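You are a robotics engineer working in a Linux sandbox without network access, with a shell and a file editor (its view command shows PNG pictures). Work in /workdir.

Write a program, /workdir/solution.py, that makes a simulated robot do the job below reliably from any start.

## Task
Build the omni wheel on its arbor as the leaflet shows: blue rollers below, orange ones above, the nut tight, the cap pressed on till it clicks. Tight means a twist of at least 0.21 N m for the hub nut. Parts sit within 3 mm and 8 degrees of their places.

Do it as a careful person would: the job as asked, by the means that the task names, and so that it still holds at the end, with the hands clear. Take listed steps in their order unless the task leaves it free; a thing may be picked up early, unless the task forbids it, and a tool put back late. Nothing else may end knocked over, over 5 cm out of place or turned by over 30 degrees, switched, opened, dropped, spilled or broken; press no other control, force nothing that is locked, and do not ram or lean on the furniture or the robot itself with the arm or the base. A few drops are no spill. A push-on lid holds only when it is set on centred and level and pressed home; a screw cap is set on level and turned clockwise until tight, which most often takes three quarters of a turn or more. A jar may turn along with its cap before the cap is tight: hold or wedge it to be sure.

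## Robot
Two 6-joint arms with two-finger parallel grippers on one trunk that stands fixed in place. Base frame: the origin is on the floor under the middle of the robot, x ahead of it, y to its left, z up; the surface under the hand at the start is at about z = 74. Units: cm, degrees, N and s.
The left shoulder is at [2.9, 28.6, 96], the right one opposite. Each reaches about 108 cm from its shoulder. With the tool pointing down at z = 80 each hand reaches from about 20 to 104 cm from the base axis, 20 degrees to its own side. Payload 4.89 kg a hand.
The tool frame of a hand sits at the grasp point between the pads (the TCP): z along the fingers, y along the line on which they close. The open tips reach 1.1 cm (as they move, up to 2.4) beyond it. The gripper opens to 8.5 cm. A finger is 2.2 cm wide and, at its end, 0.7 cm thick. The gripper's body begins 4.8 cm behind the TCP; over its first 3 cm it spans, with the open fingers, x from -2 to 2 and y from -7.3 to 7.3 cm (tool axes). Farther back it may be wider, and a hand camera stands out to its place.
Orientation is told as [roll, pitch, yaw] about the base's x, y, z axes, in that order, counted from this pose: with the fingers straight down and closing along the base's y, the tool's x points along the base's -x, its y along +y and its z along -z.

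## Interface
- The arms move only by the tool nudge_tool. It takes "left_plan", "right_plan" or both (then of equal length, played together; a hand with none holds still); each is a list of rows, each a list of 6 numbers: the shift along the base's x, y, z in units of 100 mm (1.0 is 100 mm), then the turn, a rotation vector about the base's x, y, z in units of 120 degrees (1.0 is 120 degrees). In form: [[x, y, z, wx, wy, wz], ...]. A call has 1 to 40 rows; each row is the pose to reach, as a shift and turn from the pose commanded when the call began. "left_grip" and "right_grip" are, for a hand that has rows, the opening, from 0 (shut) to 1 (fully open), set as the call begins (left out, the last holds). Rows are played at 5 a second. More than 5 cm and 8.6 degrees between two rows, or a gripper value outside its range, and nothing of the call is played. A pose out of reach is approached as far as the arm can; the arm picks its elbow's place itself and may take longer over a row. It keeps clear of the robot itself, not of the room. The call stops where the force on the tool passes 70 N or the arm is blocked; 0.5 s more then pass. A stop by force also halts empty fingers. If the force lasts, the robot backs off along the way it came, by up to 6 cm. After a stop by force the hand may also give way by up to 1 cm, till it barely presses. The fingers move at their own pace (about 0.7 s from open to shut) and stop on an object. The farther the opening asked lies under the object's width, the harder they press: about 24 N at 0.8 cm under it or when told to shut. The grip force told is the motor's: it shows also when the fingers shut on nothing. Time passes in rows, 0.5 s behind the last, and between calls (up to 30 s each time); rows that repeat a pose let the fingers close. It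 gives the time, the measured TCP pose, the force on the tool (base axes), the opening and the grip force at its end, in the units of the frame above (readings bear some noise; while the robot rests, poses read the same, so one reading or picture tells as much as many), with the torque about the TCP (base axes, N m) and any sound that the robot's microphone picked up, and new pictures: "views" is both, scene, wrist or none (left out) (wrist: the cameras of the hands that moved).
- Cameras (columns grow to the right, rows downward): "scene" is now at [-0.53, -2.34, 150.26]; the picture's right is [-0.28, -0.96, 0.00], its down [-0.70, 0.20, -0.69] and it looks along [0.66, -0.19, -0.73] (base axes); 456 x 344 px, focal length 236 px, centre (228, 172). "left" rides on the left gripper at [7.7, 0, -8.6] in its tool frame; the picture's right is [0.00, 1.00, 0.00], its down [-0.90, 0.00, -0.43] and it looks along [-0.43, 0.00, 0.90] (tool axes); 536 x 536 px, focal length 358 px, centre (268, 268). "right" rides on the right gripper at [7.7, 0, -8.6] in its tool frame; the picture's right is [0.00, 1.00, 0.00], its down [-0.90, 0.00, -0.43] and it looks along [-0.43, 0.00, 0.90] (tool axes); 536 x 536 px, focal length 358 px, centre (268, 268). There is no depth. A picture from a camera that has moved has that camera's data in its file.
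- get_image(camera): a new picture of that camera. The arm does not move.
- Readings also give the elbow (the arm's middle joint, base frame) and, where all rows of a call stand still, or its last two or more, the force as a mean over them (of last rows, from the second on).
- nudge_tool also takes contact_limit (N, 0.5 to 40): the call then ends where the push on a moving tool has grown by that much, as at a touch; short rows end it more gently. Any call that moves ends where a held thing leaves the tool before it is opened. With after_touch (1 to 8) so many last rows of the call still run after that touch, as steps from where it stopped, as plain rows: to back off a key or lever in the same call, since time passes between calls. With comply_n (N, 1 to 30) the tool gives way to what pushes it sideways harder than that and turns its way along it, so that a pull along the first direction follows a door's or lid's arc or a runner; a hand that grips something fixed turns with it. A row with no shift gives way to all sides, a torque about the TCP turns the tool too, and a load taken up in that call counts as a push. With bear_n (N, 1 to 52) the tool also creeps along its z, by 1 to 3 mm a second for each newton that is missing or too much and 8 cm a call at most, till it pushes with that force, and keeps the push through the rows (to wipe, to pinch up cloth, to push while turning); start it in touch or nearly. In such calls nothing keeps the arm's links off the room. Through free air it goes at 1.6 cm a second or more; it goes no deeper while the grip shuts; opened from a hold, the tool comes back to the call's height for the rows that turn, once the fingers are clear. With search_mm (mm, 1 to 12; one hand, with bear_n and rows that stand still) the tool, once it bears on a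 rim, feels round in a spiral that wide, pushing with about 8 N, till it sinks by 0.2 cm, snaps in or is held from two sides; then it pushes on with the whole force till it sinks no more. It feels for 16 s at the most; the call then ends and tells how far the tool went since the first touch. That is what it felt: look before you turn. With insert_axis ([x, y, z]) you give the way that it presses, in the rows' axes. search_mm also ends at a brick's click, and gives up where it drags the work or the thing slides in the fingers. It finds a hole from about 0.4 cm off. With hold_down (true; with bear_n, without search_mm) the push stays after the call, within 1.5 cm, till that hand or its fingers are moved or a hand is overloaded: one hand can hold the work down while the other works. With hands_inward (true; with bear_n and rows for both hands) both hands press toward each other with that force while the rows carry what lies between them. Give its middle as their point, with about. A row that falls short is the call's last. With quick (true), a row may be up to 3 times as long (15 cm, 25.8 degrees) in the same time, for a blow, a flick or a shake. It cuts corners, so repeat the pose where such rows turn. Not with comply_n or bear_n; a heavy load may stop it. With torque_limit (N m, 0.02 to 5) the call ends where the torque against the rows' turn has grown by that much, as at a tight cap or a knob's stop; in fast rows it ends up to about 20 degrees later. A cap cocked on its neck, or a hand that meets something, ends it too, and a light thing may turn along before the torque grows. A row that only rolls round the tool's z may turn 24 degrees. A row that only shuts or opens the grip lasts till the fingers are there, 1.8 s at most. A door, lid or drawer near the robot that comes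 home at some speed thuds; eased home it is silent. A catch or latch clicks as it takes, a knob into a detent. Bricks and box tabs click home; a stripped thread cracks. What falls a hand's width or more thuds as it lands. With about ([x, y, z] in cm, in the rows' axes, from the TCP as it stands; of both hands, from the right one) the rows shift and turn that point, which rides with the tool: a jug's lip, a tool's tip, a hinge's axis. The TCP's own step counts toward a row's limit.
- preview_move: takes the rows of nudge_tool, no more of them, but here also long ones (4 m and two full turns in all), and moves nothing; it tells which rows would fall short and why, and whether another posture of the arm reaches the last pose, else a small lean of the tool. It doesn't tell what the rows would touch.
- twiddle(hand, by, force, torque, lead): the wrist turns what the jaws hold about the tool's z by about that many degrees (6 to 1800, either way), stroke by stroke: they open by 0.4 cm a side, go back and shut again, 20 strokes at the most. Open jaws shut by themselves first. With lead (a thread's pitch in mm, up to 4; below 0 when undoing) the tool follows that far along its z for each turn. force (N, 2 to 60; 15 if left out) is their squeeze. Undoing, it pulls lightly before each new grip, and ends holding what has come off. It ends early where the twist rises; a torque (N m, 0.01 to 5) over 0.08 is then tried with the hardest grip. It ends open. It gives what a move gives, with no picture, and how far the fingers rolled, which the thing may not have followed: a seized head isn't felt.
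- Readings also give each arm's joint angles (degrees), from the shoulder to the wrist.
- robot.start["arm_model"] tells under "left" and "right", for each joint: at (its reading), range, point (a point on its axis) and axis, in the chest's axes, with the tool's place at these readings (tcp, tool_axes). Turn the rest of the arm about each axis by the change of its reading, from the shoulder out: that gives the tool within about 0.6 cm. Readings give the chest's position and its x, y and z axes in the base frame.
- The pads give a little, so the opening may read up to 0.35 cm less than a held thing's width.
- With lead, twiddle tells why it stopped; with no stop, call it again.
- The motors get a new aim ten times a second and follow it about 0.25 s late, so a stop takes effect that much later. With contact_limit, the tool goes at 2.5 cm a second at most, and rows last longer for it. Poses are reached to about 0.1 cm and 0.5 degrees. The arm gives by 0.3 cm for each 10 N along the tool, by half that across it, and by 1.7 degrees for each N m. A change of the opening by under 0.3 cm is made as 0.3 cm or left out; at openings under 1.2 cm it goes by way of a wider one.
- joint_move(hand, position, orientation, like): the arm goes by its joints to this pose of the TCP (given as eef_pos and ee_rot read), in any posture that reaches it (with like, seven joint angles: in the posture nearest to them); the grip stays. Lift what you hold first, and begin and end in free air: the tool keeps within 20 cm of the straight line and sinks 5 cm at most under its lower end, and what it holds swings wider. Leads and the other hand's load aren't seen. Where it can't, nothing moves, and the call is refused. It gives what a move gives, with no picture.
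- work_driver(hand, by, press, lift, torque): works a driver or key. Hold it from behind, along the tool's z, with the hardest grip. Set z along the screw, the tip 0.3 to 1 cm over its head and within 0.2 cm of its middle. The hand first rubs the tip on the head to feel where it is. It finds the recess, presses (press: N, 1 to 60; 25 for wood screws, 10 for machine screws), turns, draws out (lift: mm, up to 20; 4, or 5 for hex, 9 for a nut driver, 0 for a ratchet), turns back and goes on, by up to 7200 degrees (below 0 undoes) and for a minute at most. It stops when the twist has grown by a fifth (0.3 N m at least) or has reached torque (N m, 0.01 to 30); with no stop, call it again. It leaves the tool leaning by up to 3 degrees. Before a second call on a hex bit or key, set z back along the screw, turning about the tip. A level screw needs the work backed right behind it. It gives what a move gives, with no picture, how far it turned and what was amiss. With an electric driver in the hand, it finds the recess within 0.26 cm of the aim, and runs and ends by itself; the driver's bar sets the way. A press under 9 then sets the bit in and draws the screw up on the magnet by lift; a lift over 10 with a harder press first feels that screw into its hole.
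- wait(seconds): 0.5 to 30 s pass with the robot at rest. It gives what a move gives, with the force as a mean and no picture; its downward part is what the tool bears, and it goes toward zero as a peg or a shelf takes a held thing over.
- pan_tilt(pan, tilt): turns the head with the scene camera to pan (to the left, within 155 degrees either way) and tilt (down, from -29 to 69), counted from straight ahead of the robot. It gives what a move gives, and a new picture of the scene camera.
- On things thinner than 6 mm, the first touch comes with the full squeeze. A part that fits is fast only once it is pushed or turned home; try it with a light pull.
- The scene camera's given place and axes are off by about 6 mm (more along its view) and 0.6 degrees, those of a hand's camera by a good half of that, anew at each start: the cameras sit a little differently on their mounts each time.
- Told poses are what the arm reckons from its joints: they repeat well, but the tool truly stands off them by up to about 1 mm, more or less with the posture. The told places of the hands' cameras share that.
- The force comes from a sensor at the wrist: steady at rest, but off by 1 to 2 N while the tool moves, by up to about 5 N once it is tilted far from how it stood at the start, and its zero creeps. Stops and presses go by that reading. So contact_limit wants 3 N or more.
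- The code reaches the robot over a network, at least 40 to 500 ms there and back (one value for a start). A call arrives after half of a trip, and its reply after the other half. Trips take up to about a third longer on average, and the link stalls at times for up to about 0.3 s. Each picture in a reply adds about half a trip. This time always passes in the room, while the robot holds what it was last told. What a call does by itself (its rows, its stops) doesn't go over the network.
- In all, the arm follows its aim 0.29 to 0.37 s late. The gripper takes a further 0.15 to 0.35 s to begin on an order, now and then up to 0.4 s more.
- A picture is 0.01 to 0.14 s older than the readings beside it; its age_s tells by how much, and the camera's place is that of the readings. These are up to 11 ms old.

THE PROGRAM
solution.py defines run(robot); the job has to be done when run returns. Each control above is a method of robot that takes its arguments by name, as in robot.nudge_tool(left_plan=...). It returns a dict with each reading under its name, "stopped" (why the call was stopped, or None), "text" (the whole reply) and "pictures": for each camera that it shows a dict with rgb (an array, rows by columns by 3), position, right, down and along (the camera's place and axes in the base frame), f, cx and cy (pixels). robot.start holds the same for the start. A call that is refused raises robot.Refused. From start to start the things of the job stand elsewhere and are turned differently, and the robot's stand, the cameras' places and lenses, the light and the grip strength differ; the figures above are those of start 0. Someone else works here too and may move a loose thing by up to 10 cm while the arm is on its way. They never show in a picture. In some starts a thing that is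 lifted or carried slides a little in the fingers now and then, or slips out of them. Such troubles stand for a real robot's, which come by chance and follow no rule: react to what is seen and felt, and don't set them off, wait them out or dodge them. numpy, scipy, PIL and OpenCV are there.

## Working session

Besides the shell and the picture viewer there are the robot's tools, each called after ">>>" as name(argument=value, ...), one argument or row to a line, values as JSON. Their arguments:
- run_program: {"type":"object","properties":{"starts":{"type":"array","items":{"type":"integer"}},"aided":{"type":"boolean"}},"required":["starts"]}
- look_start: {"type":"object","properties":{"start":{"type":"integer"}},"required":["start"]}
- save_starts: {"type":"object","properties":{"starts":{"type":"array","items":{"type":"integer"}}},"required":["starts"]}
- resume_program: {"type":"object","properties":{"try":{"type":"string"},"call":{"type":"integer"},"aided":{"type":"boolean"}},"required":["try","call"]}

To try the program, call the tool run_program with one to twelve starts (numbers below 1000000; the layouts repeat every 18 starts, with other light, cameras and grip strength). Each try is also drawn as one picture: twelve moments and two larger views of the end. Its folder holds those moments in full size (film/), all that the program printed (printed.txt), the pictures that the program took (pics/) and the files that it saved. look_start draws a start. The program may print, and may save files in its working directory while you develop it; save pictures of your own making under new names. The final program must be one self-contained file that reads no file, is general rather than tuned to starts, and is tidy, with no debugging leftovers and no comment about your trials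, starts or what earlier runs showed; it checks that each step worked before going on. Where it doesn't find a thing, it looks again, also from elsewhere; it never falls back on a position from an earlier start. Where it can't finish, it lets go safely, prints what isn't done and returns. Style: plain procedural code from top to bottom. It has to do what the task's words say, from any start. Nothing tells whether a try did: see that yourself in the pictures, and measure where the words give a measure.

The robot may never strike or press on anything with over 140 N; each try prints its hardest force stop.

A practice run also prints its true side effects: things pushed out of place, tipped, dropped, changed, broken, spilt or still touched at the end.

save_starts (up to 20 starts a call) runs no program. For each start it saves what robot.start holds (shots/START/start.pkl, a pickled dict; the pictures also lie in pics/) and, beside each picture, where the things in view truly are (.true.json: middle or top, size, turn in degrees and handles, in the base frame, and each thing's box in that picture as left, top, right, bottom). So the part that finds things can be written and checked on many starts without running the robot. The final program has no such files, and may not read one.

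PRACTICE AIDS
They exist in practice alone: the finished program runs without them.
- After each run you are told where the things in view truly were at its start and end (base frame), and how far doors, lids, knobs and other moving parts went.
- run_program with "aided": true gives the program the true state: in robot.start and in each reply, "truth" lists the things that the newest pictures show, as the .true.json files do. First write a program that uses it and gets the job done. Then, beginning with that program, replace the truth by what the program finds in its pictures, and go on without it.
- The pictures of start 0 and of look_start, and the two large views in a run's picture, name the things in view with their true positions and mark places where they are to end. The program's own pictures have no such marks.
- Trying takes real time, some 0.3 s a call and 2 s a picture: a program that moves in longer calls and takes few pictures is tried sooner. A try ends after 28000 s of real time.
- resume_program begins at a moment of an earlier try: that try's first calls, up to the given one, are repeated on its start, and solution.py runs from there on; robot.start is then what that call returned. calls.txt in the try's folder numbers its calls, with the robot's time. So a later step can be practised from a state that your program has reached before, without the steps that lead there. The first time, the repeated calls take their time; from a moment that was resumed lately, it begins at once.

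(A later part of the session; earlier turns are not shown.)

```bash
cd /workdir; cat dev/p1_shapes.py dev/p2_vision.py | head -420
```

```text
"""Builds the omni wheel on its arbor with the right hand, guided by that hand's camera and by touch.

The parts are found by fitting their shapes to the pictures. They go on in the leaflet's order: blue rollers, middle
carrier, orange rollers, cover, washer, nut, cap. Each is looked at closely before it is grasped, lowered into place
by touch and checked there; one that was moved, slid or fell is looked for again.

Lengths are in cm, angles in degrees, forces in N. A "pose" is a dict with a place p and axes R in the base frame,
and a "thing" is a pose with a kind.
"""
import re
from itertools import product
from types import SimpleNamespace

import cv2
import numpy as np
from scipy.spatial import cKDTree
from scipy.spatial.transform import Rotation

state = SimpleNamespace()    # all that is known about the robot and the bench; see begin()


# ---------------------------------------------------------------- geometry

UP = np.array([0.0, 0.0, 1.0])
LEVEL = np.zeros(3)


def turned(vector):
    """Rotation matrix of a rotation vector in degrees."""
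    return Rotation.from_rotvec(np.asarray(vector, float), degrees=True).as_matrix()


def heading(angle):
    return np.array([np.cos(np.radians(angle)), np.sin(np.radians(angle)), 0.0])


def bearing(vector):
    return np.degrees(np.arctan2(vector[1], vector[0]))


def wrapped(angle, period=360):
    """The equivalent angle that is nearest to zero."""
    return (angle + period / 2) % period - period / 2


def spun(points, angle):
    return np.asarray(points, float) @ turned(angle * UP)[:2, :2].T


def ring(radius, corners=40, start=0.0):
    return np.array([radius * heading(start + 360 * k / corners)[:2] for k in range(corners)])


def pentagon(apothem):
    return ring(apothem / np.cos(np.radians(36)), 5, 36)


def block(x, y, half_x, half_y):
    return np.array([[x + a * half_x, y + b * half_y] for a, b in ((-1, -1), (1, -1), (1, 1), (-1, 1))])


def lattice(half_x, half_y, step):
    """Level grid of points about the origin, rows along y and columns along x."""
    x, y = np.meshgrid(*(step * np.arange(-int(half / step), int(half / step) + 1) for half in (half_x, half_y)))
    return np.dstack([x, y, 0 * x])


def upright(kind, place, yaw):
    return {"kind": kind, "p": np.array(place, float), "R": turned(yaw * UP)}


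def placed(points, thing):
    """Points given in a thing's own frame, in the base frame."""
    return thing["p"] + points @ thing["R"].T


def relative(thing, frame):
    return dict(thing, p=(thing["p"] - frame["p"]) @ frame["R"], R=frame["R"].T @ thing["R"])


def absolute(thing, frame):
    return dict(thing, p=placed(thing["p"], frame), R=frame["R"] @ thing["R"])


def apart(thing, other):
    """Level distance between two poses."""
    return np.linalg.norm((thing["p"] - other["p"])[:2])


# ---------------------------------------------------------------- the parts

ROLLERS, DISCS = ("blue", "orange"), ("carrier", "cover")
DECK = 2.1             # height of one carrier, which is also the step between the two rows of rollers
BARREL = 3.0           # length of a roller's barrel
AXLE = 4.2             # length of its axle
SEAT_RADIUS = 4.5      # from the arbor to the axle of a seated roller
SEAT_DEPTH = 0.45      # from a carrier's top down to that axle
CAP = 0.675            # half the cap's height
STUD_TOP = 5.95        # from the lower carrier's top up to the end of the stud


def lobe(slot=0.0):
    """Outline of the lobe between the pockets at 0 and 72 degrees, with axle slots of the given half width."""
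    notch = [(SEAT_RADIUS + a * slot, b) for a, b in ((-1, 1.57), (-1, 2.18), (1, 2.18), (1, 1.57))] if slot else []
    side = np.array([(3.36, 1.57)] + notch)
    rim = [5.33 * heading(a)[:2] for a in np.linspace(17.13, 54.87, 7)]
    return np.vstack([side, rim, spun(side[::-1] * [1, -1], 72)])


def star(start):
    return np.vstack([spun(lobe(), start + 72 * k) for k in range(5)])


def roller_deck(start, floor):
    """Plate, slotted lobes and hub of a carrier whose top is at height 0 and whose first pocket is at start."""
    layers = ((0.0, floor, -0.6), (0.24, None, -0.15), (0.39, None, 0.0))
    lobes = [(spun(np.vstack([lobe(slot), 4.15 * heading(36)[:2]]), start + 72 * k), bottom, top)
             for k in range(5) for slot, bottom, top in layers]
    return [(spun(pentagon(3.36), start), floor, -1.08), (pentagon(1.75), -1.08, 0.0)] + lobes


def height_in(shape, at):
    index = np.clip(np.round((at[..., :2] + shape["half"]) / shape["cell"]), 0, len(shape["heights"]) - 1).astype(int)
    return shape["heights"][index[..., 1], index[..., 0]]


def prism_shape(prisms, rest, colour, bore=None, rounded=(), yaws=(0,)):
    """Height map and edge samples of a stack of prisms (outline, bottom, top); rounded ones have no edges."""
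    cell, half = 0.04, max(np.abs(outline).max() for outline, _, _ in prisms) + 0.5
    heights = np.full((int(2 * half / cell) + 1,) * 2, -99.0, np.float32)
    holes = [] if bore is None else [(bore, None, -99.0)]
    for outline, _, top in sorted([*prisms, *rounded], key=lambda prism: prism[2]) + holes:
        cv2.fillPoly(heights, [np.round((outline + half) / cell * 16).astype(np.int32)], top, shift=4)
    shape, samples = {"heights": heights, "half": half, "cell": cell, "rest": rest, "colour": colour, "yaws": yaws}, []
    for outline, bottom, top in prisms + [(outline[::-1], None, 0.0) for outline, _, _ in holes]:
        for a, b in zip(outline, np.roll(outline, -1, 0)):
            length = np.linalg.norm(b - a)
            along, count = (b - a) / length, max(1, int(length / 0.2))
            for share in (np.arange(count) + 0.5) / count:
                at, out = a + share * (b - a), np.array([along[1], -along[0]])
                beside = height_in(shape, at + 0.1 * out)
                if beside < top - 0.1 and height_in(shape, at - 0.1 * out) < top + 0.1:
                    samples.append([*at, top, *along, 0, 0])
                if bottom is not None and beside < bottom + 0.1:
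                    samples.append([*at, bottom, *along, 0, 1])
    samples, faces = np.array(samples), lattice(half, half, 0.35).reshape(-1, 3)
    faces[:, 2] = height_in(shape, faces)
    faces, points, low = faces[faces[:, 2] > -99], samples[:, :3], samples[:, 6] > 0
    return dict(shape, points=points, tangents=samples[:, 3:6], low=low, faces=faces, cloud=np.vstack([faces, points]))


def round_shape(profile, rest, colour):
    """A convex solid about its z axis with the profile (z, radius)."""
    hull, faces = (np.vstack([np.c_[ring(radius * share, corners), np.full(corners, z)] for z, radius in profile])
                   for share, corners in ((1, 72), (0.7, 8)))
    return {"hull": hull, "faces": faces, "cloud": hull[::3], "rest": rest, "colour": colour, "yaws": (0,)}


def roller_shape(colour):
    """A barrel on its axle, which lies along x."""
    barrel = round_shape([(z, 1.0 - 0.2 * (z / 1.5) ** 2) for z in np.linspace(-1.5, 1.5, 21)], 1.0, colour)
    cloud = np.vstack([barrel["cloud"][:, ::-1], lattice(2.15, 0.15, 0.15).reshape(-1, 3) + 0.15 * UP])
    hull, faces = barrel["hull"][:, ::-1], barrel["faces"][:, ::-1]
    return dict(barrel, hull=hull, faces=faces, cloud=cloud, yaws=range(0, 180, 12))


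BORE = pentagon(1.01)
POST = [(pentagon(0.97), 0.0, 2.9), (ring(0.45, 12), 2.9, STUD_TOP)]
FORKS = [(block(x, y, 0.45, 0.7), 0.5, 1.85) for x in (-2.1, 2.1) for y in 4.4 * np.arange(-2, 3)]
FIFTH = range(0, 72, 4)
SHAPES = {  # rest is the height of a thing's origin over what it lies on
    "arbor": prism_shape(roller_deck(0, -1.48), 4.05, "pale", rounded=POST, yaws=FIFTH),
    "carrier": prism_shape([(star(0), -DECK, -1.45)] + roller_deck(36, -1.45), DECK, "dark", BORE, yaws=FIFTH),
    "cover": prism_shape([(star(36), -1.55, -0.9), (pentagon(1.75), -0.9, 0.0)], 1.55, "pale", BORE, yaws=FIFTH),
    "blue": roller_shape("blue"),
    "orange": roller_shape("orange"),
    "washer": prism_shape([(ring(1.7, 48), -0.3, 0.0)], 0.3, "pale", ring(0.52, 24)),
    "nut": prism_shape([(ring(1.48, 48), -1.0, 0.0)], 1.0, "brass", ring(0.5, 24)),
    "cap": round_shape([(-CAP, 0.9), (CAP - 0.25, 0.9), (CAP - 0.08, 0.82), (CAP, 0.66)], CAP, "red"),
    "rack": prism_shape([(block(0, 0, 2.8, 11.0), 0.0, 0.5)] + FORKS, 0.0, "wood", yaws=range(0, 180, 5)),
    "stand": prism_shape([(block(0, 0, 2.2, 2.2), 0.0, 0.4)], 0.0, "wood", rounded=[(ring(0.45, 12), 0.4, 1.7)]),
    "foot": prism_shape([(block(0, 0, 4.5, 6.0), 0.0, 0.6)], 0.0, "pale"),
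}


# ---------------------------------------------------------------- seeing

MOUNT_PLACE = np.array([7.7, 0.0, -8.65])    # the hand's camera in the tool frame, before it is calibrated
MOUNT_AXES = np.array([[0.0, -0.9031, -0.4295], [1.0, 0.0, 0.0], [0.0, -0.4295, 0.9031]])
COLOURS = {  # ranges of hue, saturation and value
    "blue": [((200, 240), (0.45, 1), (0.09, 1))],
    "orange": [((13, 31), (0.68, 1), (0.09, 1))],
    "red": [((-15, 13), (0.45, 1), (0.09, 1))],
    "brass": [((35, 46), (0.66, 1), (0.09, 1)), ((46, 66), (0.33, 1), (0.09, 1))],
    "wood": [((24, 44), (0.28, 0.66), (0.09, 1))],
    "mat": [((85, 170), (0.15, 0.55), (0.09, 1))],
    "pale": [((0, 360), (0, 0.26), (0.38, 1))],
    "dark": [((0, 360), (0, 0.3), (0, 0.38))],
}
GREYS = ("pale", "dark")
OPPONENTS = np.array([[0.33, 1, 0], [0.33, -1, 0.8], [0.33, 0, -0.8]])    # brightness, red to green, green to blue


def tip_depth(opening):
    """How far the finger tips reach beyond the TCP."""
    return np.sqrt(5.75 ** 2 - (opening / 2 - 0.565) ** 2) - 3.3


def finger_blocks(opening):
    """Convex pieces of the fingers and their links, as corner points in the tool frame."""
    tip, gap = tip_depth(opening), opening / 2
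    pad = [(1.1, gap + y, tip - z) for y in (0, 0.75) for z in (0, 3.8)]
    back = [(0.8, gap + y, tip - z) for y in (0.7, 1.4) for z in (0.7, 4)]
    links = [(1.95, gap + 0.1, tip - 3.8), (1.95, gap + 1.5, tip - 3.8), (1.4, gap + 3.1, tip - 4.4),
             (1.4, 6.4 + 0.11 * opening, -6.8), (1.95, 0.9, -6.8)]
    return [np.array([(face * x, side * y, z) for x, y, z in piece for face in (-1, 1)])
            for piece in (pad, back, links) for side in (-1, 1)]


def make_view(picture, opening):
    """A picture with the pose of the tool that carried the camera."""
    axes = np.array([picture["right"], picture["down"], picture["along"]], float).T @ MOUNT_AXES.T
    axes = Rotation.from_matrix(axes).as_matrix()
    rgb = cv2.GaussianBlur(picture["rgb"].astype(np.float32), (0, 0), 0.7)
    return {"p": np.array(picture["position"], float) - axes @ MOUNT_PLACE, "R": axes, "f": picture["f"],
            "centre": np.array([picture["cx"], picture["cy"]]) - 0.5, "rgb": rgb, "opening": opening,
            "hsv": cv2.cvtColor(np.minimum(rgb / 255, 1), cv2.COLOR_RGB2HSV), "masks": {}}


def eye(view):
    """Place and axes of the camera, with the calibrated error of its mount."""
    return view["p"] + view["R"] @ state.lens_place, view["R"] @ state.lens_axes


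def project(view, points):
    place, axes = eye(view)
    local = (points - place) @ axes
    return local[..., :2] / np.maximum(local[..., 2:], 0.1) * view["f"] + view["centre"]


def sample(image, pixels):
    pixels = pixels.astype(np.float32)
    flat = pixels if pixels.ndim == 3 else pixels[None]
    values = cv2.remap(image, flat[..., 0], flat[..., 1], cv2.INTER_LINEAR)
    return values if pixels.ndim == 3 else values[0]


def mask(view, name):
    """Pixels of a colour, or ("clear") those that neither the hand nor the picture's border spoils."""
    if name not in view["masks"]:
        hue, saturation, value = cv2.split(view["hsv"])
        if name == "clear":
            found = np.zeros(hue.shape, np.uint8)
            found[3:-40, 3:-3] = 1
            for piece in finger_blocks(view["opening"]):
                corners = project(view, placed(piece, view))
                cv2.fillConvexPoly(found, cv2.convexHull(corners.round().astype(np.int32)), 0)
            found = cv2.erode(found, np.ones((7, 7), np.uint8))
        else:
            found = np.any([((hue - h[0]) % 360 <= h[1] - h[0]) & (s[0] <= saturation) & (saturation <= s[1])
                            & (v[0] <= value) & (value <= v[1]) for h, s, v in COLOURS[name]], 0)
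        view["masks"][name] = found.astype(np.float32)
    return view["masks"][name]


def hidden(thing, points, place):
    """Which points the body of a prism-shaped thing hides from a camera at place."""
    shape = SHAPES[thing["kind"]]
    points, place = (points - thing["p"]) @ thing["R"], (place - thing["p"]) @ thing["R"]
    rays = place - points
    rays /= np.linalg.norm(rays, axis=1, keepdims=True)
    steps = points[:, None] + rays[:, None] * np.r_[np.arange(0.2, 3, 0.15), np.arange(3, 11, 0.4)][:, None]
    return (height_in(shape, steps) > steps[..., 2] + 0.03).any(1)


def contour(thing, view):
    """Visible edge points of a thing and their normals in the picture."""
    shape, (place, _) = SHAPES[thing["kind"]], eye(view)
    if "hull" in shape:
        cloud = placed(shape["hull"], thing)
        pixels = project(view, cloud)
        order = cv2.convexHull((pixels - pixels.mean(0)).astype(np.float32), returnPoints=False)[:, 0]
        order = np.r_[order, order[0]]
        path = np.r_[0, np.cumsum(np.linalg.norm(np.diff(pixels[order], axis=0), axis=1))]
        marks = np.linspace(0, path[-1], int(np.clip(path[-1] / 2.5, 20, 120)), endpoint=False)
        points, ahead, behind = (np.stack([np.interp((marks + shift) % path[-1], path, c) for c in cloud[order].T], 1)
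                                 for shift in (0, 1, -1))
        tangents, keep = ahead - behind, True
    else:
        points, tangents = placed(shape["points"], thing), shape["tangents"] @ thing["R"].T
        rays = (place - points) / np.linalg.norm(place - points, axis=1, keepdims=True)
        facing = (np.cross(tangents, thing["R"][:, 2]) * rays).sum(1)
        keep = ~hidden(thing, points, place) & (~shape["low"] | (facing > 0.2))
    keep = keep & (sample(mask(view, "clear"), project(view, points)) > 0.99)
    points, tangents = points[keep], tangents[keep]
    along = project(view, points + 0.01 * tangents) - project(view, points)
    along /= np.linalg.norm(along, axis=1, keepdims=True) + 1e-9
    return points, np.c_[along[:, 1], -along[:, 0]]


def edge_offsets(view, pixels, normals, shape, reach):
    """Distance along each normal to the likeliest edge in the picture; nan where there is none."""
    steps = np.arange(-reach - 1.5, reach + 1.6, 0.5)
    lines = pixels[:, None] + steps[None, :, None] * normals[:, None]
    side = normals[:, None, ::-1] * [1, -1]
    rgb = sum(sample(view["rgb"], lines + k * side) for k in (-1, 0, 1)) / 3
    channels = rgb @ OPPONENTS * [0.4 if "hull" in shape else 1.2, 1, 1]
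    slope = np.linalg.norm(channels[:, 4:] - channels[:, :-4], axis=2)
    before, here, after = slope[:, :-2], slope[:, 1:-1], slope[:, 2:]
    steps, lines = steps[3:-3], lines[:, 3:-3]
    contrast = here / np.sqrt(rgb[:, 3:-3].mean(2) + 20)
    score = ((here >= before) & (here > after) & (contrast > 0.35)) * np.sqrt(contrast) * np.exp(-(steps / reach) ** 2)
    if "hull" in shape:
        inside, outside = (sample(mask(view, shape["colour"]), lines + k * normals[:, None]) for k in (-2.5, 3))
        score *= (inside > 0.5) & (outside < 0.5)
    rows, best = np.arange(len(pixels)), score.argmax(1)
    before, here, after = before[rows, best], here[rows, best], after[rows, best]
    offsets = steps[best] + 0.25 * (after - before) / np.maximum(2 * here - before - after, 1e-6)
    return np.where(score[rows, best] > 0, offsets, np.nan)


def refine(thing, views, spread, reaches=(7, 5, 3, 2, 2), calibrate=False):
    """Fits a thing's pose to the edges in the views, and with calibrate the camera's mount as well.

    spread holds the doubt about the given pose along and about the thing's own axes, and reaches how many pixels off
    an edge is looked for in each round. The result's "support" is the share of the visible edges that the pictures
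    bear out, and "seen" their number.
    """
    thing, frame, shape = dict(thing), thing["R"], SHAPES[thing["kind"]]
    doubt = np.r_[spread[:3], np.radians(spread[3:]), [0.5] * 3, [0.01] * 3, [0.015] * 3 * len(views)] + 1e-5
    doubt[6:12] *= 1 if calibrate else 1e-4
    total = np.zeros(len(doubt))
    for reach in reaches:
        slopes, misses = [np.zeros((0, len(doubt)))], [np.zeros(0)]
        for k, view in enumerate(views):
            view = dict(view, p=view["p"] + total[12 + 3 * k:15 + 3 * k])
            points, normals = contour(thing, view)
            if len(points) == 0:
                continue
            place, axes = eye(view)
            local = (points - place) @ axes
            pull = np.c_[normals, -(normals * local[:, :2]).sum(1) / local[:, 2]] * view["f"] / local[:, 2:] @ axes.T
            slope = np.zeros((len(points), len(doubt)))
            slope[:, :6] = np.c_[pull @ frame, np.cross(points - thing["p"], pull) @ frame]
            slope[:, 6:12] = -np.c_[pull @ view["R"], np.cross(points - place, pull) @ view["R"]]
            slope[:, 12 + 3 * k:15 + 3 * k] = -pull
            slopes.append(slope)
            misses.append(edge_offsets(view, project(view, points), normals, shape, reach))
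        slope, miss = np.vstack(slopes), np.concatenate(misses)
        thing["seen"], found = len(miss), np.isfinite(miss)
        slope, miss, step = slope[found], miss[found], np.zeros(len(doubt))
        for scale in reach * np.array([0.7, 0.4, 0.25, 0.2]):
            weight = 1 / (1 + ((miss - slope @ step) / scale) ** 2) ** 2 / 0.6 ** 2
            step = np.linalg.solve(slope.T * weight @ slope + np.diag(doubt ** -2.0),
                                   slope.T * weight @ miss - total / doubt ** 2)
        total += step
        thing["p"] = thing["p"] + frame @ step[:3]
        thing["R"] = turned(np.degrees(frame @ step[3:6])) @ thing["R"]
        thing["support"] = (np.abs(miss - slope @ step) < 0.9).sum() / max(thing["seen"], 1)
        if calibrate:
            state.lens_place = state.lens_place + step[6:9]
            state.lens_axes = turned(np.degrees(step[9:12])) @ state.lens_axes
            for view in views:
                view["masks"].pop("clear", None)
    return thing


def has_colour(thing, views):
    """Whether the pictures show the thing's own colour where its faces would be."""
    shape = SHAPES[thing["kind"]]
    faces = placed(shape["faces"], thing)
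    clear, right = (np.hstack([sample(mask(view, name), project(view, faces)) for view in views])
                    for name in ("clear", shape["colour"]))
    return clear @ right > 0.55 * clear.sum()


def confirmed(thing, views, support=0.4):
    """Whether a fitted thing is really there."""
    return thing["seen"] > 15 and (thing["support"] > 0.8 or thing["support"] > support and has_colour(thing, views))


def silhouette(view, things):
    covered = np.zeros(view["rgb"].shape[:2], np.uint8)
    for thing in things:
        outline = project(view, placed(SHAPES[thing["kind"]]["cloud"], thing))
        cv2.fillConvexPoly(covered, cv2.convexHull(outline.round().astype(np.int32)), 1)
    return cv2.dilate(covered, np.ones((9, 9), np.uint8))


def without(view, things):
    """The view with the things blanked out."""
    return dict(view, masks={"clear": mask(view, "clear") * (1 - silhouette(view, things))})


# ---------------------------------------------------------------- searching

GRID = 0.2             # step of the search grids


def lay_out(views, grid, colour):
    """The views as seen from above on a level grid: the share of a colour, or else the edges' doubled directions."""
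    total, weight = 0, 0
    for view in views:
        pixels = project(view, grid)
        clear = sample(mask(view, "clear"), pixels)
        if colour not in GREYS:
            seated = silhouette(view, [thing for thing in state.built if thing["kind"] == colour])
            layer = sample(mask(view, colour) * (1 - seated), pixels)
        else:
            flat = np.log(sample(view["rgb"], pixels) + 12)
            slope = cv2.Sobel(flat, -1, 1, 0) + 1j * cv2.Sobel(flat, -1, 0, 1)
            layer = (slope ** 2).sum(2) / ((np.abs(slope) ** 2).sum(2) + 0.5)
        total, weight = total + clear * layer, weight + clear
    field = total / np.maximum(weight, 1)
    return [cv2.GaussianBlur(part.astype(np.float32), (0, 0), 1.0) for part in (field.real, field.imag)]


def stencil(shape, axes):
    """Points and weights that match a thing with the given axes: its upper edges if it is grey, else its footprint."""
    if shape["colour"] in GREYS:
```

>>> run_program(
  starts=[93,94,95,96,97,98,99,100,101,102,103,104],
)

```text
start 93: the program ran to its end; ended at 945 s after 369 calls; force stops 0; side effects: none; picture: runs/034_start93/film.png
truly, at the start (base frame, cm): middle carrier middle [82.6, 3.4, 75.2], turned -72.0 degrees; wheel cover middle [83.1, -46.8, 75.0], turned 13.0 degrees; blue roller middle [61.4, -27.3, 75.2], turned 32.0 degrees; blue roller middle [61.9, -9.7, 75.2], turned -53.0 degrees; blue roller middle [78.6, -11.5, 75.2], turned -5.0 degrees; blue roller middle [80.8, -36.0, 75.2], turned 128.0 degrees; blue roller middle [62.4, -0.8, 75.2], turned -168.0 degrees; orange roller middle [65.0, -44.5, 75.2], turned 107.0 degrees; orange roller middle [61.1, -37.8, 75.2], turned 3.0 degrees; orange roller middle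 [72.5, -40.4, 75.4], turned 26.0 degrees; orange roller middle [58.0, -49.5, 75.2], turned 175.0 degrees; orange roller middle [64.8, -50.8, 75.2], turned 134.0 degrees; hub washer middle [61.0, -17.5, 75.5], turned -90.0 degrees; hub nut middle [89.9, -29.1, 74.7], turned 166.0 degrees; hub cap middle [86.3, -36.5, 74.9], turned 47.0 degrees; network module middle [66.5, 26.5, 75.8], turned -90.0 degrees
truly, at the end (base frame, cm): middle carrier middle [80.5, -24.5, 79.3], turned -89.0 degrees; wheel cover middle [80.5, -24.6, 81.1], turned -17.0 degrees; blue roller middle [76.0, -24.6, 77.8], turned -88.0 degrees; blue roller middle [84.2, -27.0, 77.8], turned 55.0 degrees; blue roller middle [84.1, -21.8, 77.8], turned -52.0 degrees; blue roller middle [79.0, -20.2, 77.8], turned -160.0 degrees; orange roller middle [84.9, -24.4, 79.9], turned 92.0 degrees; orange roller middle [81.7, -20.2, 79.9], turned -16.0 degrees; orange roller middle [82.0, -28.7, 79.9], turned 19.0 degrees; orange roller middle [76.8, -22.0, 79.9], turned -125.0 degrees; orange roller middle [76.9, -27.1, 79.9], turned 127.0 degrees; hub washer middle [80.5, -24.4, 82.0], turned -89.0 degrees; hub nut middle [80.5, -24.5, 82.7], turned 140.0 degrees; hub cap middle [80.5, -24.5, 84.1], turned 47.0 degrees; lower carrier middle [80.6, -24.5, 80.1], turned -88.0 degrees; leaflet middle [106.0, -14.4, 87.3], turned -84.0 degrees
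The carrier has slipped out of the fingers.
The wheel is built: the nut is tight and the cap has clicked on.

start 94: the program ran to its end; ended at 897 s after 336 calls; force stops 0; side effects: none; picture: runs/034_start94/film.png
truly, at the start (base frame, cm): middle carrier middle [88.8, 14.3, 75.2], turned 159.0 degrees; wheel cover middle [79.7, -43.1, 75.0], turned 89.0 degrees; blue roller middle [61.2, -16.5, 75.2], turned 92.0 degrees; blue roller middle [71.3, 13.8, 75.2], turned -26.0 degrees; blue roller middle [60.7, -2.0, 75.2], turned 178.0 degrees; blue roller middle [87.4, 4.0, 75.2], turned -171.0 degrees; blue roller middle [61.1, 3.3, 75.2], turned -174.0 degrees; orange roller middle [82.8, -1.7, 75.2], turned 53.0 degrees; orange roller middle [60.9, -33.0, 75.2], turned 15.0 degrees; orange roller middle [90.3, -19.0, 75.2], turned -143.0 degrees; orange roller middle [69.8, -14.9, 75.2], turned 160.0 degrees; orange roller middle [87.8, -31.7, 75.2], turned 146.0 degrees; hub washer middle [61.0, -7.5, 75.5], turned -90.0 degrees; hub nut middle [80.1, -26.0, 74.7], turned 19.0 degrees; hub cap middle [77.8, -4.1, 74.9], turned -48.0 degrees; blade fuse middle [73.5, 30.0, 75.9], turned -90.0 degrees
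truly, at the end (base frame, cm): middle carrier middle [80.5, -14.4, 79.3], turned 127.0 degrees; wheel cover middle [80.5, -14.5, 81.1], turned -17.0 degrees; blue roller middle [76.0, -14.6, 77.8], turned -89.0 degrees; blue roller middle [79.0, -10.2, 77.8], turned -161.0 degrees; orange roller middle [76.9, -17.1, 79.9], turned -53.0 degrees; orange roller middle [81.7, -10.1, 79.9], turned -17.0 degrees; orange roller middle [85.0, -14.3, 79.9], turned -89.0 degrees; orange roller middle [82.0, -18.6, 79.9], turned -161.0 degrees; orange roller middle [76.8, -11.9, 79.9], turned -125.0 degrees; hub washer middle [80.5, -14.4, 82.0], turned -93.0 degrees; hub nut middle [80.5, -14.5, 82.7], turned 1.0 degrees; hub cap middle [80.5, -14.5, 84.1], turned -67.0 degrees; lower carrier middle [80.6, -14.5, 80.1], turned -88.0 degrees; network module middle [66.5, 36.5, 75.8], turned -90.0 degrees; cooling fan middle [63.5, 53.5, 77.0], turned -90.0 degrees; processor module middle [73.0, 36.5, 75.8], turned -90.0 degrees
The wheel is built: the nut is tight and the cap has clicked on.

start 95: the program ran to its end; ended at 924 s after 348 calls; force stops 0; side effects: none; picture: runs/034_start95/film.png
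truly, at the start (base frame, cm): middle carrier middle [84.8, -10.2, 75.2], turned 175.0 degrees; wheel cover middle [85.7, -39.1, 75.0], turned 159.0 degrees; blue roller middle [63.7, -26.6, 75.2], turned 91.0 degrees; blue roller middle [59.4, -7.7, 75.2], turned -146.0 degrees; blue roller middle [75.3, -9.1, 75.2], turned -78.0 degrees; blue roller middle [80.5, -0.3, 75.2], turned 139.0 degrees; blue roller middle [59.0, -27.0, 75.2], turned 6.0 degrees; orange roller middle [60.7, -50.5, 75.2], turned 158.0 degrees; orange roller middle [89.6, -25.1, 75.2], turned -159.0 degrees; orange roller middle [75.1, -38.8, 75.2], turned 120.0 degrees; orange roller middle [61.7, -40.0, 75.2], turned 105.0 degrees; orange roller middle [80.7, -52.7, 75.2], turned 115.0 degrees; hub washer middle [61.0, -17.5, 75.5], turned -90.0 degrees; hub nut middle [60.7, -1.0, 74.7], turned 148.0 degrees; hub cap middle [60.8, -33.8, 74.9], turned -110.0 degrees; network module middle [66.5, 26.5, 75.8], turned -90.0 degrees
truly, at the end (base frame, cm): middle carrier middle [80.5, -24.5, 79.3], turned -161.0 degrees; wheel cover middle [80.6, -24.4, 81.1], turned 127.0 degrees; blue roller middle [79.0, -20.2, 77.8], turned -160.0 degrees; blue roller middle [79.2, -28.7, 77.8], turned -16.0 degrees; blue roller middle [76.0, -24.5, 77.8], turned 92.0 degrees; orange roller middle [76.7, -21.9, 79.9], turned -125.0 degrees; orange roller middle [81.7, -20.2, 79.9], turned 163.0 degrees; orange roller middle [76.9, -27.1, 79.9], turned 127.0 degrees; orange roller middle [81.9, -28.7, 79.9], turned -160.0 degrees; orange roller middle [84.9, -24.3, 79.9], turned -88.0 degrees; hub washer middle [80.5, -24.4, 82.0], turned -89.0 degrees; hub nut middle [80.5, -24.5, 82.7], turned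 128.0 degrees; hub cap middle [80.5, -24.5, 84.1], turned -110.0 degrees; lower carrier middle [80.6, -24.5, 80.1], turned -88.0 degrees; leaflet middle [106.3, -20.6, 87.3], turned -94.0 degrees; cooling fan middle [63.5, 43.5, 77.0], turned -90.0 degrees
The orange roller has slid in the fingers.
The wheel is built: the nut is tight and the cap has clicked on.

start 96: the program ran to its end; ended at 1015 s after 393 calls; force stops 0; side effects: none; picture: runs/034_start96/film.png
truly, at the start (base frame, cm): middle carrier middle [82.7, 7.6, 75.2], turned -30.0 degrees; wheel cover middle [84.4, -32.9, 75.0], turned -100.0 degrees; blue roller middle [57.0, 4.3, 75.2], turned -4.0 degrees; blue roller middle [62.9, -1.1, 75.2], turned -122.0 degrees; blue roller middle [63.3, -19.2, 75.2], turned 100.0 degrees; blue roller middle [89.5, -7.7, 75.2], turned -67.0 degrees; blue roller middle [61.4, -39.3, 75.2], turned 62.0 degrees; orange roller middle [60.9, -26.0, 75.2], turned -17.0 degrees; orange roller middle [77.7, -4.6, 75.2], turned -13.0 degrees; orange roller middle [74.5, -26.6, 75.2], turned 32.0 degrees; orange roller middle [58.5, -15.7, 75.2], turned 80.0 degrees; orange roller middle [75.4, -35.2, 75.2], turned -92.0 degrees; hub washer middle [61.0, -7.5, 75.5], turned -90.0 degrees; hub nut middle [68.5, 13.8, 74.7], turned 95.0 degrees; hub cap middle [89.5, -18.1, 74.9], turned -54.0 degrees; blade fuse middle [73.5, 30.0, 75.9], turned -90.0 degrees
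truly, at the end (base frame, cm): middle carrier middle [80.5, -14.5, 79.3], turned -17.0 degrees; wheel cover middle [80.4, -14.5, 81.1], turned -89.0 degrees; blue roller middle [84.1, -11.8, 77.8], turned -52.0 degrees; blue roller middle [79.0, -10.2, 77.8], turned -161.0 degrees; blue roller middle [84.2, -17.0, 77.8], turned -124.0 degrees; blue roller middle [79.2, -18.8, 77.8], turned -17.0 degrees; blue roller middle [76.0, -14.7, 77.8], turned -89.0 degrees; orange roller middle [81.8, -10.2, 79.9], turned -17.0 degrees; orange roller middle [84.9, -14.4, 79.9], turned 91.0 degrees; orange roller middle [81.9, -18.8, 79.9], turned 19.0 degrees; orange roller middle [76.8, -11.9, 79.9], turned 55.0 degrees; orange roller middle [76.9, -17.3, 79.9], turned 127.0 degrees; hub washer middle [80.5, -14.5, 82.0], turned -90.0 degrees; hub nut middle [80.5, -14.5, 82.7], turned 47.0 degrees; hub cap middle [80.5, -14.5, 84.2], turned -70.0 degrees; lower carrier middle [80.6, -14.5, 80.1], turned -89.0 degrees
The cover has slipped out of the fingers.
The cover has slipped out of the fingers.
The wheel is built: the nut is tight and the cap has clicked on.

start 97: the program ran to its end; ended at 932 s after 364 calls; force stops 0; side effects: none; picture: runs/034_start97/film.png
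truly, at the start (base frame, cm): middle carrier middle [77.5, 7.0, 75.2], turned 126.0 degrees; wheel cover middle [79.0, -39.3, 75.0], turned 14.0 degrees; blue roller middle [55.3, -20.4, 75.2], turned 38.0 degrees; blue roller middle [57.6, 11.6, 75.2], turned 157.0 degrees; blue roller middle [85.0, -18.7, 75.2], turned -3.0 degrees; blue roller middle [70.7, -4.1, 75.2], turned 170.0 degrees; blue roller middle [64.2, 13.8, 75.2], turned 68.0 degrees; orange roller middle [82.6, -26.5, 75.2], turned 142.0 degrees; orange roller middle [58.7, 3.3, 75.2], turned 106.0 degrees; orange roller middle [55.9, -35.2, 75.2], turned 9.0 degrees; orange roller middle [67.9, -30.5, 75.3], turned -20.0 degrees; orange roller middle [54.2, -28.5, 75.2], turned 178.0 degrees; hub washer middle [56.0, -7.5, 75.5], turned -90.0 degrees; hub nut middle [59.1, -2.8, 74.7], turned -130.0 degrees; hub cap middle [83.1, -4.7, 74.9], turned 33.0 degrees; blade fuse middle [68.5, 30.0, 75.9], turned -90.0 degrees
truly, at the end (base frame, cm): middle carrier middle [75.5, -14.5, 79.3], turned 127.0 degrees; wheel cover middle [75.4, -14.6, 81.1], turned -17.0 degrees; blue roller middle [71.0, -14.6, 77.8], turned 91.0 degrees; blue roller middle [79.1, -17.1, 77.8], turned 55.0 degrees; orange roller middle [71.9, -17.2, 79.9], turned 127.0 degrees; orange roller middle [77.0, -18.7, 79.9], turned -161.0 degrees; orange roller middle [76.7, -10.2, 79.9], turned -17.0 degrees; orange roller middle [79.9, -14.4, 79.9], turned 91.0 degrees; orange roller middle [71.8, -11.9, 79.9], turned -125.0 degrees; hub washer middle [75.5, -14.5, 82.0], turned -92.0 degrees; hub nut middle [75.5, -14.5, 82.7], turned -170.0 degrees; hub cap middle [75.5, -14.5, 84.1], turned 31.0 degrees; processor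 module middle [68.0, 36.5, 75.8], turned -90.0 degrees; plug-in relay middle [75.5, 36.5, 76.1], turned -90.0 degrees; network module middle [61.5, 36.5, 75.8], turned -90.0 degrees; blade fuse middle [68.5, 30.0, 75.9], turned -90.0 degrees
The orange roller could not be taken where it was seen last.
The wheel is built: the nut is tight and the cap has clicked on.

start 98: the program ran to its end; ended at 971 s after 363 calls; force stops 0; side effects: none; picture: runs/034_start98/film.png
truly, at the start (base frame, cm): middle carrier middle [81.2, 2.3, 75.2], turned -17.0 degrees; wheel cover middle [84.0, -43.0, 75.0], turned -117.0 degrees; blue roller middle [81.1, -9.4, 75.2], turned -34.0 degrees; blue roller middle [57.6, -21.4, 75.2], turned 97.0 degrees; blue roller middle [58.3, 0.4, 75.2], turned 44.0 degrees; blue roller middle [89.7, -30.4, 75.2], turned 81.0 degrees; blue roller middle [70.3, -18.5, 75.2], turned 173.0 degrees; orange roller middle [70.4, -12.8, 75.7], turned -153.0 degrees; orange roller middle [63.7, -23.3, 75.2], turned -27.0 degrees; orange roller middle [73.6, -42.0, 75.2], turned 73.0 degrees; orange roller middle [54.9, -31.0, 75.0], turned 104.0 degrees; orange roller middle [60.9, -40.3, 75.2], turned 159.0 degrees; hub washer middle [61.0, -12.5, 75.5], turned -90.0 degrees; hub cap middle [84.1, -30.0, 74.9], turned -144.0 degrees; blade fuse middle [73.5, 25.0, 75.9], turned -90.0 degrees; network module middle [66.5, 31.5, 75.8], turned -90.0 degrees
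truly, at the end (base frame, cm): middle carrier middle [80.5, -19.5, 79.3], turned -18.0 degrees; wheel cover middle [80.4, -19.5, 81.1], turned -90.0 degrees; blue roller middle [76.0, -19.6, 77.8], turned 90.0 degrees; blue roller middle [79.1, -15.2, 77.8], turned -161.0 degrees; blue roller middle [84.1, -16.8, 77.8], turned -54.0 degrees; blue roller middle [79.2, -23.8, 77.8], turned -18.0 degrees; blue roller middle [84.1, -22.1, 77.8], turned -126.0 degrees; orange roller middle [85.0, -19.4, 79.9], turned 90.0 degrees; orange roller middle [76.8, -16.9, 79.9], turned 54.0 degrees; orange roller middle [81.9, -23.7, 79.9], turned 18.0 degrees; orange roller middle [76.9, -22.1, 79.9], turned 126.0 degrees; orange roller middle [81.9, -15.2, 79.9], turned 162.0 degrees; hub washer middle [80.5, -19.5, 82.0], turned -90.0 degrees; hub nut middle [80.5, -19.5, 82.7], turned -44.0 degrees; hub cap middle [80.5, -19.5, 84.1], turned -144.0 degrees; lower carrier middle [80.6, -19.5, 80.1], turned -90.0 degrees
The blue roller could not be taken where it was seen last.
The wheel is built: the nut is tight and the cap has clicked on.

start 99: the program ran to its end; ended at 1140 s after 383 calls; force stops 0; side effects: none; picture: runs/034_start99/film.png
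truly, at the start (base frame, cm): middle carrier middle [71.8, 2.6, 75.2], turned -117.0 degrees; wheel cover middle [71.1, -35.6, 75.0], turned -74.0 degrees; blue roller middle [63.8, 13.7, 75.2], turned 130.0 degrees; blue roller middle [51.9, 13.7, 75.2], turned 49.0 degrees; blue roller middle [57.0, -7.8, 75.7], turned 1.0 degrees; blue roller middle [52.2, -38.4, 75.2], turned 169.0 degrees; blue roller middle [50.8, -0.9, 75.2], turned -122.0 degrees; orange roller middle [51.0, -14.1, 75.2], turned 85.0 degrees; orange roller middle [55.1, -21.2, 75.4], turned -174.0 degrees; orange roller middle [49.3, -32.9, 75.2], turned -162.0 degrees; orange roller middle [58.0, -16.2, 75.4], turned 96.0 degrees; orange roller middle [64.5, -16.6, 75.2], turned 96.0 degrees; hub washer middle [51.0, -7.5, 75.5], turned -90.0 degrees; hub nut middle [49.2, 6.6, 74.7], turned 142.0 degrees; hub cap middle [72.6, -25.2, 74.9], turned 26.0 degrees; blade fuse middle [70.5, 30.0, 75.9], turned -90.0 degrees
truly, at the end (base frame, cm): middle carrier middle [70.5, -14.5, 79.3], turned -88.0 degrees; wheel cover middle [70.4, -14.5, 81.1], turned -88.0 degrees; blue roller middle [66.0, -14.6, 77.8], turned -88.0 degrees; blue roller middle [69.1, -10.3, 77.8], turned 20.0 degrees; blue roller middle [69.2, -18.8, 77.8], turned 163.0 degrees; orange roller middle [66.9, -11.9, 79.9], turned 56.0 degrees; orange roller middle [72.0, -18.7, 79.9], turned -161.0 degrees; orange roller middle [71.8, -10.2, 79.9], turned 164.0 degrees; orange roller middle [67.0, -17.3, 79.9], turned 127.0 degrees; orange roller middle [75.0, -14.3, 79.9], turned -88.0 degrees; hub washer middle [70.5, -14.6, 82.0], turned -88.0 degrees; hub nut middle [70.5, -14.5, 82.7], turned 122.0 degrees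; hub cap middle [70.5, -14.5, 84.1], turned 26.0 degrees; lower carrier middle [70.6, -14.5, 80.1], turned -88.0 degrees; plug-in relay middle [70.5, 36.5, 76.1], turned -90.0 degrees; processor module middle [63.0, 36.5, 75.8], turned -90.0 degrees
The wheel is built: the nut is tight and the cap has clicked on.

start 100: the program ran to its end; ended at 1205 s after 498 calls; force stops 0; side effects: none; picture: runs/034_start100/film.png
truly, at the start (base frame, cm): middle carrier middle [84.4, 5.4, 75.2], turned -83.0 degrees; wheel cover middle [79.4, -38.0, 75.0], turned 95.0 degrees; blue roller middle [68.1, 11.9, 75.2], turned 36.0 degrees; blue roller middle [74.3, -1.5, 75.2], turned -68.0 degrees; blue roller middle [61.6, -0.3, 75.2], turned -156.0 degrees; blue roller middle [68.2, 0.6, 75.7], turned -13.0 degrees; blue roller middle [74.2, 11.0, 75.2], turned -177.0 degrees; orange roller middle [63.2, -12.7, 75.2], turned -21.0 degrees; orange roller middle [75.0, -26.3, 75.2], turned -77.0 degrees; orange roller middle [60.8, -29.6, 75.2], turned -161.0 degrees; orange roller middle [89.8, -38.2, 75.2], turned 140.0 degrees; orange roller middle [59.2, -23.0, 75.2], turned 153.0 degrees; hub washer middle [61.0, -7.5, 75.5], turned -90.0 degrees; hub nut middle [80.2, -27.1, 74.7], turned 24.0 degrees; hub cap middle [70.2, -14.9, 74.9], turned -175.0 degrees; blade fuse middle [73.5, 30.0, 75.9], turned -90.0 degrees
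truly, at the end (base frame, cm): middle carrier middle [80.5, -14.5, 79.3], turned -89.0 degrees; wheel cover middle [80.6, -14.5, 81.1], turned 127.0 degrees; blue roller middle [76.0, -14.6, 77.8], turned -89.0 degrees; blue roller middle [79.2, -18.8, 77.8], turned 163.0 degrees; blue roller middle [79.0, -10.3, 77.8], turned -161.0 degrees; blue roller middle [84.1, -17.1, 77.8], turned 56.0 degrees; blue roller middle [84.1, -11.8, 77.8], turned 128.0 degrees; orange roller middle [76.8, -12.0, 79.9], turned 55.0 degrees; orange roller middle [85.0, -14.4, 79.9], turned 91.0 degrees; orange roller middle [81.8, -10.2, 79.9], turned 163.0 degrees; orange roller middle [82.0, -18.8, 79.9], turned -161.0 degrees; orange roller middle [77.0, -17.2, 79.9], turned 127.0 degrees; hub washer middle [80.5, -14.5, 82.0], turned -89.0 degrees; hub nut middle [80.5, -14.5, 82.7], turned 41.0 degrees; hub cap middle [80.5, -14.5, 84.2], turned 154.0 degrees; lower carrier middle [80.6, -14.5, 80.1], turned -89.0 degrees
The blue roller could not be taken where it was seen last.
The blue roller has slid in the fingers.
The blue roller has slid in the fingers.
The orange roller has slipped out of the fingers.
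The cover could not be taken where it was seen last.
The nut has slipped out of the fingers.
The wheel is built: the nut is tight and the cap has clicked on.

start 101: the program ran to its end; ended at 985 s after 351 calls; force stops 0; side effects: none; picture: runs/034_start101/film.png
truly, at the start (base frame, cm): middle carrier middle [83.7, 8.3, 75.2], turned -56.0 degrees; wheel cover middle [84.5, -36.3, 75.0], turned 73.0 degrees; blue roller middle [88.9, -23.7, 75.2], turned 122.0 degrees; blue roller middle [80.9, -25.6, 75.2], turned -78.0 degrees; blue roller middle [61.0, -25.4, 75.2], turned -162.0 degrees; blue roller middle [63.5, 8.8, 75.2], turned -99.0 degrees; orange roller middle [61.5, -37.9, 75.2], turned -160.0 degrees; orange roller middle [73.7, -29.7, 75.2], turned -143.0 degrees; orange roller middle [60.7, -12.1, 75.2], turned 9.0 degrees; orange roller middle [59.5, -18.9, 75.2], turned -87.0 degrees; orange roller middle [61.0, -31.4, 75.2], turned -81.0 degrees; hub washer middle [61.0, -7.5, 75.5], turned -90.0 degrees; hub nut middle [90.4, -13.9, 74.7], turned 145.0 degrees; hub cap middle [57.1, -30.1, 74.9], turned -63.0 degrees; lower carrier middle [80.6, -14.5, 80.1], turned -90.0 degrees; network module middle [66.5, 36.5, 75.8], turned -90.0 degrees
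truly, at the end (base frame, cm): middle carrier middle [80.5, -14.5, 79.3], turned -89.0 degrees; wheel cover middle [80.6, -14.6, 81.1], turned 56.0 degrees; blue roller middle [76.0, -14.7, 77.8], turned -88.0 degrees; blue roller middle [84.2, -17.1, 77.8], turned 56.0 degrees; orange roller middle [81.8, -10.2, 79.9], turned 164.0 degrees; orange roller middle [84.9, -14.4, 79.9], turned -89.0 degrees; orange roller middle [82.0, -18.7, 79.9], turned -160.0 degrees; orange roller middle [76.8, -12.0, 79.9], turned 55.0 degrees; orange roller middle [77.0, -17.3, 79.9], turned -53.0 degrees; hub washer middle [80.5, -14.5, 82.0], turned -87.0 degrees; hub nut middle [80.5, -14.5, 82.7], turned 157.0 degrees; hub cap middle [80.5, -14.5, 84.1], turned -62.0 degrees; lower carrier middle [80.6, -14.5, 80.1], turned -88.0 degrees; leaflet middle [105.2, -24.0, 87.3], turned -92.0 degrees; cooling fan middle [63.5, 53.5, 77.0], turned -90.0 degrees; network module middle [66.5, 36.5, 75.8], turned -90.0 degrees
The wheel is built: the nut is tight and the cap has clicked on.

start 102: the program ran to its end; ended at 957 s after 365 calls; force stops 0; side effects: none; picture: runs/034_start102/film.png
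truly, at the start (base frame, cm): middle carrier middle [80.6, 7.6, 75.2], turned 179.0 degrees; wheel cover middle [84.8, -41.7, 75.0], turned -164.0 degrees; blue roller middle [69.6, -25.1, 75.7], turned -63.0 degrees; blue roller middle [64.1, 2.5, 75.2], turned -147.0 degrees; blue roller middle [60.6, -5.3, 75.2], turned 47.0 degrees; blue roller middle [63.6, -21.2, 75.2], turned 123.0 degrees; blue roller middle [56.7, -24.5, 75.2], turned 131.0 degrees; orange roller middle [59.5, -41.0, 75.2], turned -175.0 degrees; orange roller middle [82.3, -7.3, 75.2], turned 123.0 degrees; orange roller middle [74.5, -44.4, 75.2], turned -68.0 degrees; orange roller middle [60.6, -30.9, 75.2], turned -91.0 degrees; orange roller middle [66.4, -52.8, 75.0], turned -7.0 degrees; hub washer middle [61.0, -12.5, 75.5], turned -90.0 degrees; hub nut middle [61.8, 4.2, 74.7], turned -143.0 degrees; hub cap middle [86.2, -28.8, 74.9], turned -4.0 degrees
truly, at the end (base frame, cm): middle carrier middle [80.5, -19.5, 79.3], turned -161.0 degrees; wheel cover middle [80.5, -19.4, 81.1], turned -161.0 degrees; blue roller middle [79.3, -23.8, 77.8], turned 163.0 degrees; blue roller middle [84.2, -22.0, 77.8], turned -125.0 degrees; blue roller middle [84.1, -16.7, 77.8], turned -53.0 degrees; blue roller middle [76.0, -19.6, 77.8], turned -88.0 degrees; blue roller middle [79.0, -15.2, 77.8], turned -161.0 degrees; orange roller middle [81.8, -15.1, 79.9], turned 163.0 degrees; orange roller middle [76.8, -16.9, 79.9], turned -125.0 degrees; orange roller middle [82.0, -23.7, 79.9], turned 19.0 degrees; orange roller middle [76.9, -22.2, 79.9], turned 127.0 degrees; orange roller middle [85.0, -19.3, 79.9], turned 91.0 degrees; hub washer middle [80.5, -19.4, 82.0], turned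 -89.0 degrees; hub nut middle [80.5, -19.5, 82.7], turned -116.0 degrees; hub cap middle [80.5, -19.5, 84.1], turned -4.0 degrees; lower carrier middle [80.6, -19.5, 80.1], turned -89.0 degrees
The wheel is built: the nut is tight and the cap has clicked on.

start 103: the program ran to its end; ended at 977 s after 372 calls; force stops 0; side effects: none; picture: runs/034_start103/film.png
truly, at the start (base frame, cm): middle carrier middle [86.5, 10.4, 75.2], turned 98.0 degrees; wheel cover middle [83.5, -27.6, 75.0], turned -107.0 degrees; blue roller middle [65.7, -13.8, 75.2], turned 150.0 degrees; blue roller middle [61.1, 6.5, 75.2], turned -158.0 degrees; blue roller middle [68.2, 11.9, 75.2], turned -42.0 degrees; blue roller middle [88.0, -4.0, 75.2], turned 161.0 degrees; blue roller middle [62.4, -38.3, 75.2], turned 33.0 degrees; orange roller middle [60.7, 0.5, 75.2], turned 137.0 degrees; orange roller middle [84.0, -39.6, 75.2], turned 51.0 degrees; orange roller middle [60.9, -25.7, 75.2], turned 43.0 degrees; orange roller middle [59.5, -16.2, 75.2], turned -81.0 degrees; orange roller middle [76.6, -40.7, 75.2], turned -60.0 degrees; hub washer middle [61.0, -7.5, 75.5], turned -90.0 degrees; hub nut middle [88.0, -16.7, 74.7], turned -175.0 degrees; hub cap middle [71.8, -15.6, 74.9], turned 81.0 degrees; blade fuse middle [73.5, 30.0, 75.9], turned -90.0 degrees
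truly, at the end (base frame, cm): middle carrier middle [80.5, -14.5, 79.3], turned 55.0 degrees; wheel cover middle [80.4, -14.5, 81.1], turned -89.0 degrees; blue roller middle [79.0, -10.2, 77.8], turned -161.0 degrees; blue roller middle [84.2, -17.0, 77.8], turned 56.0 degrees; blue roller middle [84.1, -11.7, 77.8], turned 128.0 degrees; blue roller middle [76.0, -14.5, 77.8], turned -89.0 degrees; orange roller middle [76.8, -11.9, 79.9], turned -125.0 degrees; orange roller middle [76.9, -17.2, 79.9], turned -53.0 degrees; orange roller middle [81.8, -10.2, 79.9], turned -17.0 degrees; orange roller middle [85.0, -14.4, 79.9], turned -88.0 degrees; orange roller middle [82.0, -18.8, 79.9], turned 19.0 degrees; hub washer middle [80.5, -14.5, 82.0], turned -89.0 degrees; hub nut middle [80.5, -14.5, 82.7], turned -157.0 degrees; hub cap middle [80.5, -14.5, 84.2], turned 22.0 degrees; lower carrier middle [80.6, -14.5, 80.1], turned -89.0 degrees; network module middle [66.5, 36.5, 75.8], turned -90.0 degrees
The nut could not be taken where it was seen last.
The wheel is built: the nut is tight and the cap has clicked on.

start 104: the program ran to its end; ended at 1096 s after 390 calls; force stops 0; side effects: none; picture: runs/034_start104/film.png
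truly, at the start (base frame, cm): middle carrier middle [70.4, 8.2, 75.2], turned 45.0 degrees; wheel cover middle [72.5, -41.8, 75.0], turned -86.0 degrees; blue roller middle [51.4, 2.8, 75.2], turned 147.0 degrees; blue roller middle [71.9, -3.4, 75.2], turned 164.0 degrees; blue roller middle [79.8, -4.1, 75.2], turned 17.0 degrees; blue roller middle [66.3, -6.4, 75.2], turned 65.0 degrees; blue roller middle [68.1, -32.9, 75.2], turned 161.0 degrees; orange roller middle [50.7, -6.4, 75.2], turned 39.0 degrees; orange roller middle [78.4, -10.5, 75.2], turned 87.0 degrees; orange roller middle [72.8, -8.8, 75.2], turned 30.0 degrees; orange roller middle [80.3, -20.9, 75.2], turned -99.0 degrees; orange roller middle [52.1, -22.0, 75.2], turned -170.0 degrees; hub washer middle [51.0, -12.5, 75.5], turned -90.0 degrees; hub nut middle [77.4, -31.8, 74.7], turned 138.0 degrees; hub cap middle [50.4, -34.8, 74.9], turned -8.0 degrees; lower carrier middle [70.6, -19.5, 80.1], turned -90.0 degrees
truly, at the end (base frame, cm): middle carrier middle [70.5, -19.5, 79.3], turned 55.0 degrees; wheel cover middle [70.4, -19.5, 81.1], turned -89.0 degrees; blue roller middle [69.2, -23.8, 77.8], turned 163.0 degrees; blue roller middle [74.1, -16.8, 77.8], turned 127.0 degrees; blue roller middle [69.0, -15.2, 77.8], turned 20.0 degrees; blue roller middle [74.2, -22.1, 77.8], turned 55.0 degrees; blue roller middle [66.0, -19.6, 77.8], turned 92.0 degrees; orange roller middle [72.0, -23.7, 79.9], turned -161.0 degrees; orange roller middle [66.9, -22.2, 79.9], turned -53.0 degrees; orange roller middle [66.8, -17.0, 79.9], turned 56.0 degrees; orange roller middle [75.0, -19.3, 79.9], turned -89.0 degrees; orange roller middle [71.7, -15.2, 79.9], turned 164.0 degrees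; hub washer middle [70.5, -19.5, 82.0], turned -89.0 degrees; hub nut middle [70.5, -19.5, 82.7], turned 119.0 degrees; hub cap middle [70.5, -19.5, 84.2], turned -8.0 degrees; lower carrier middle [70.6, -19.5, 80.1], turned -88.0 degrees
The blue roller has slipped out of the fingers.
The blue roller has slipped out of the fingers.
The orange roller could not be taken where it was seen last.
The wheel is built: the nut is tight and the cap has clicked on.
```

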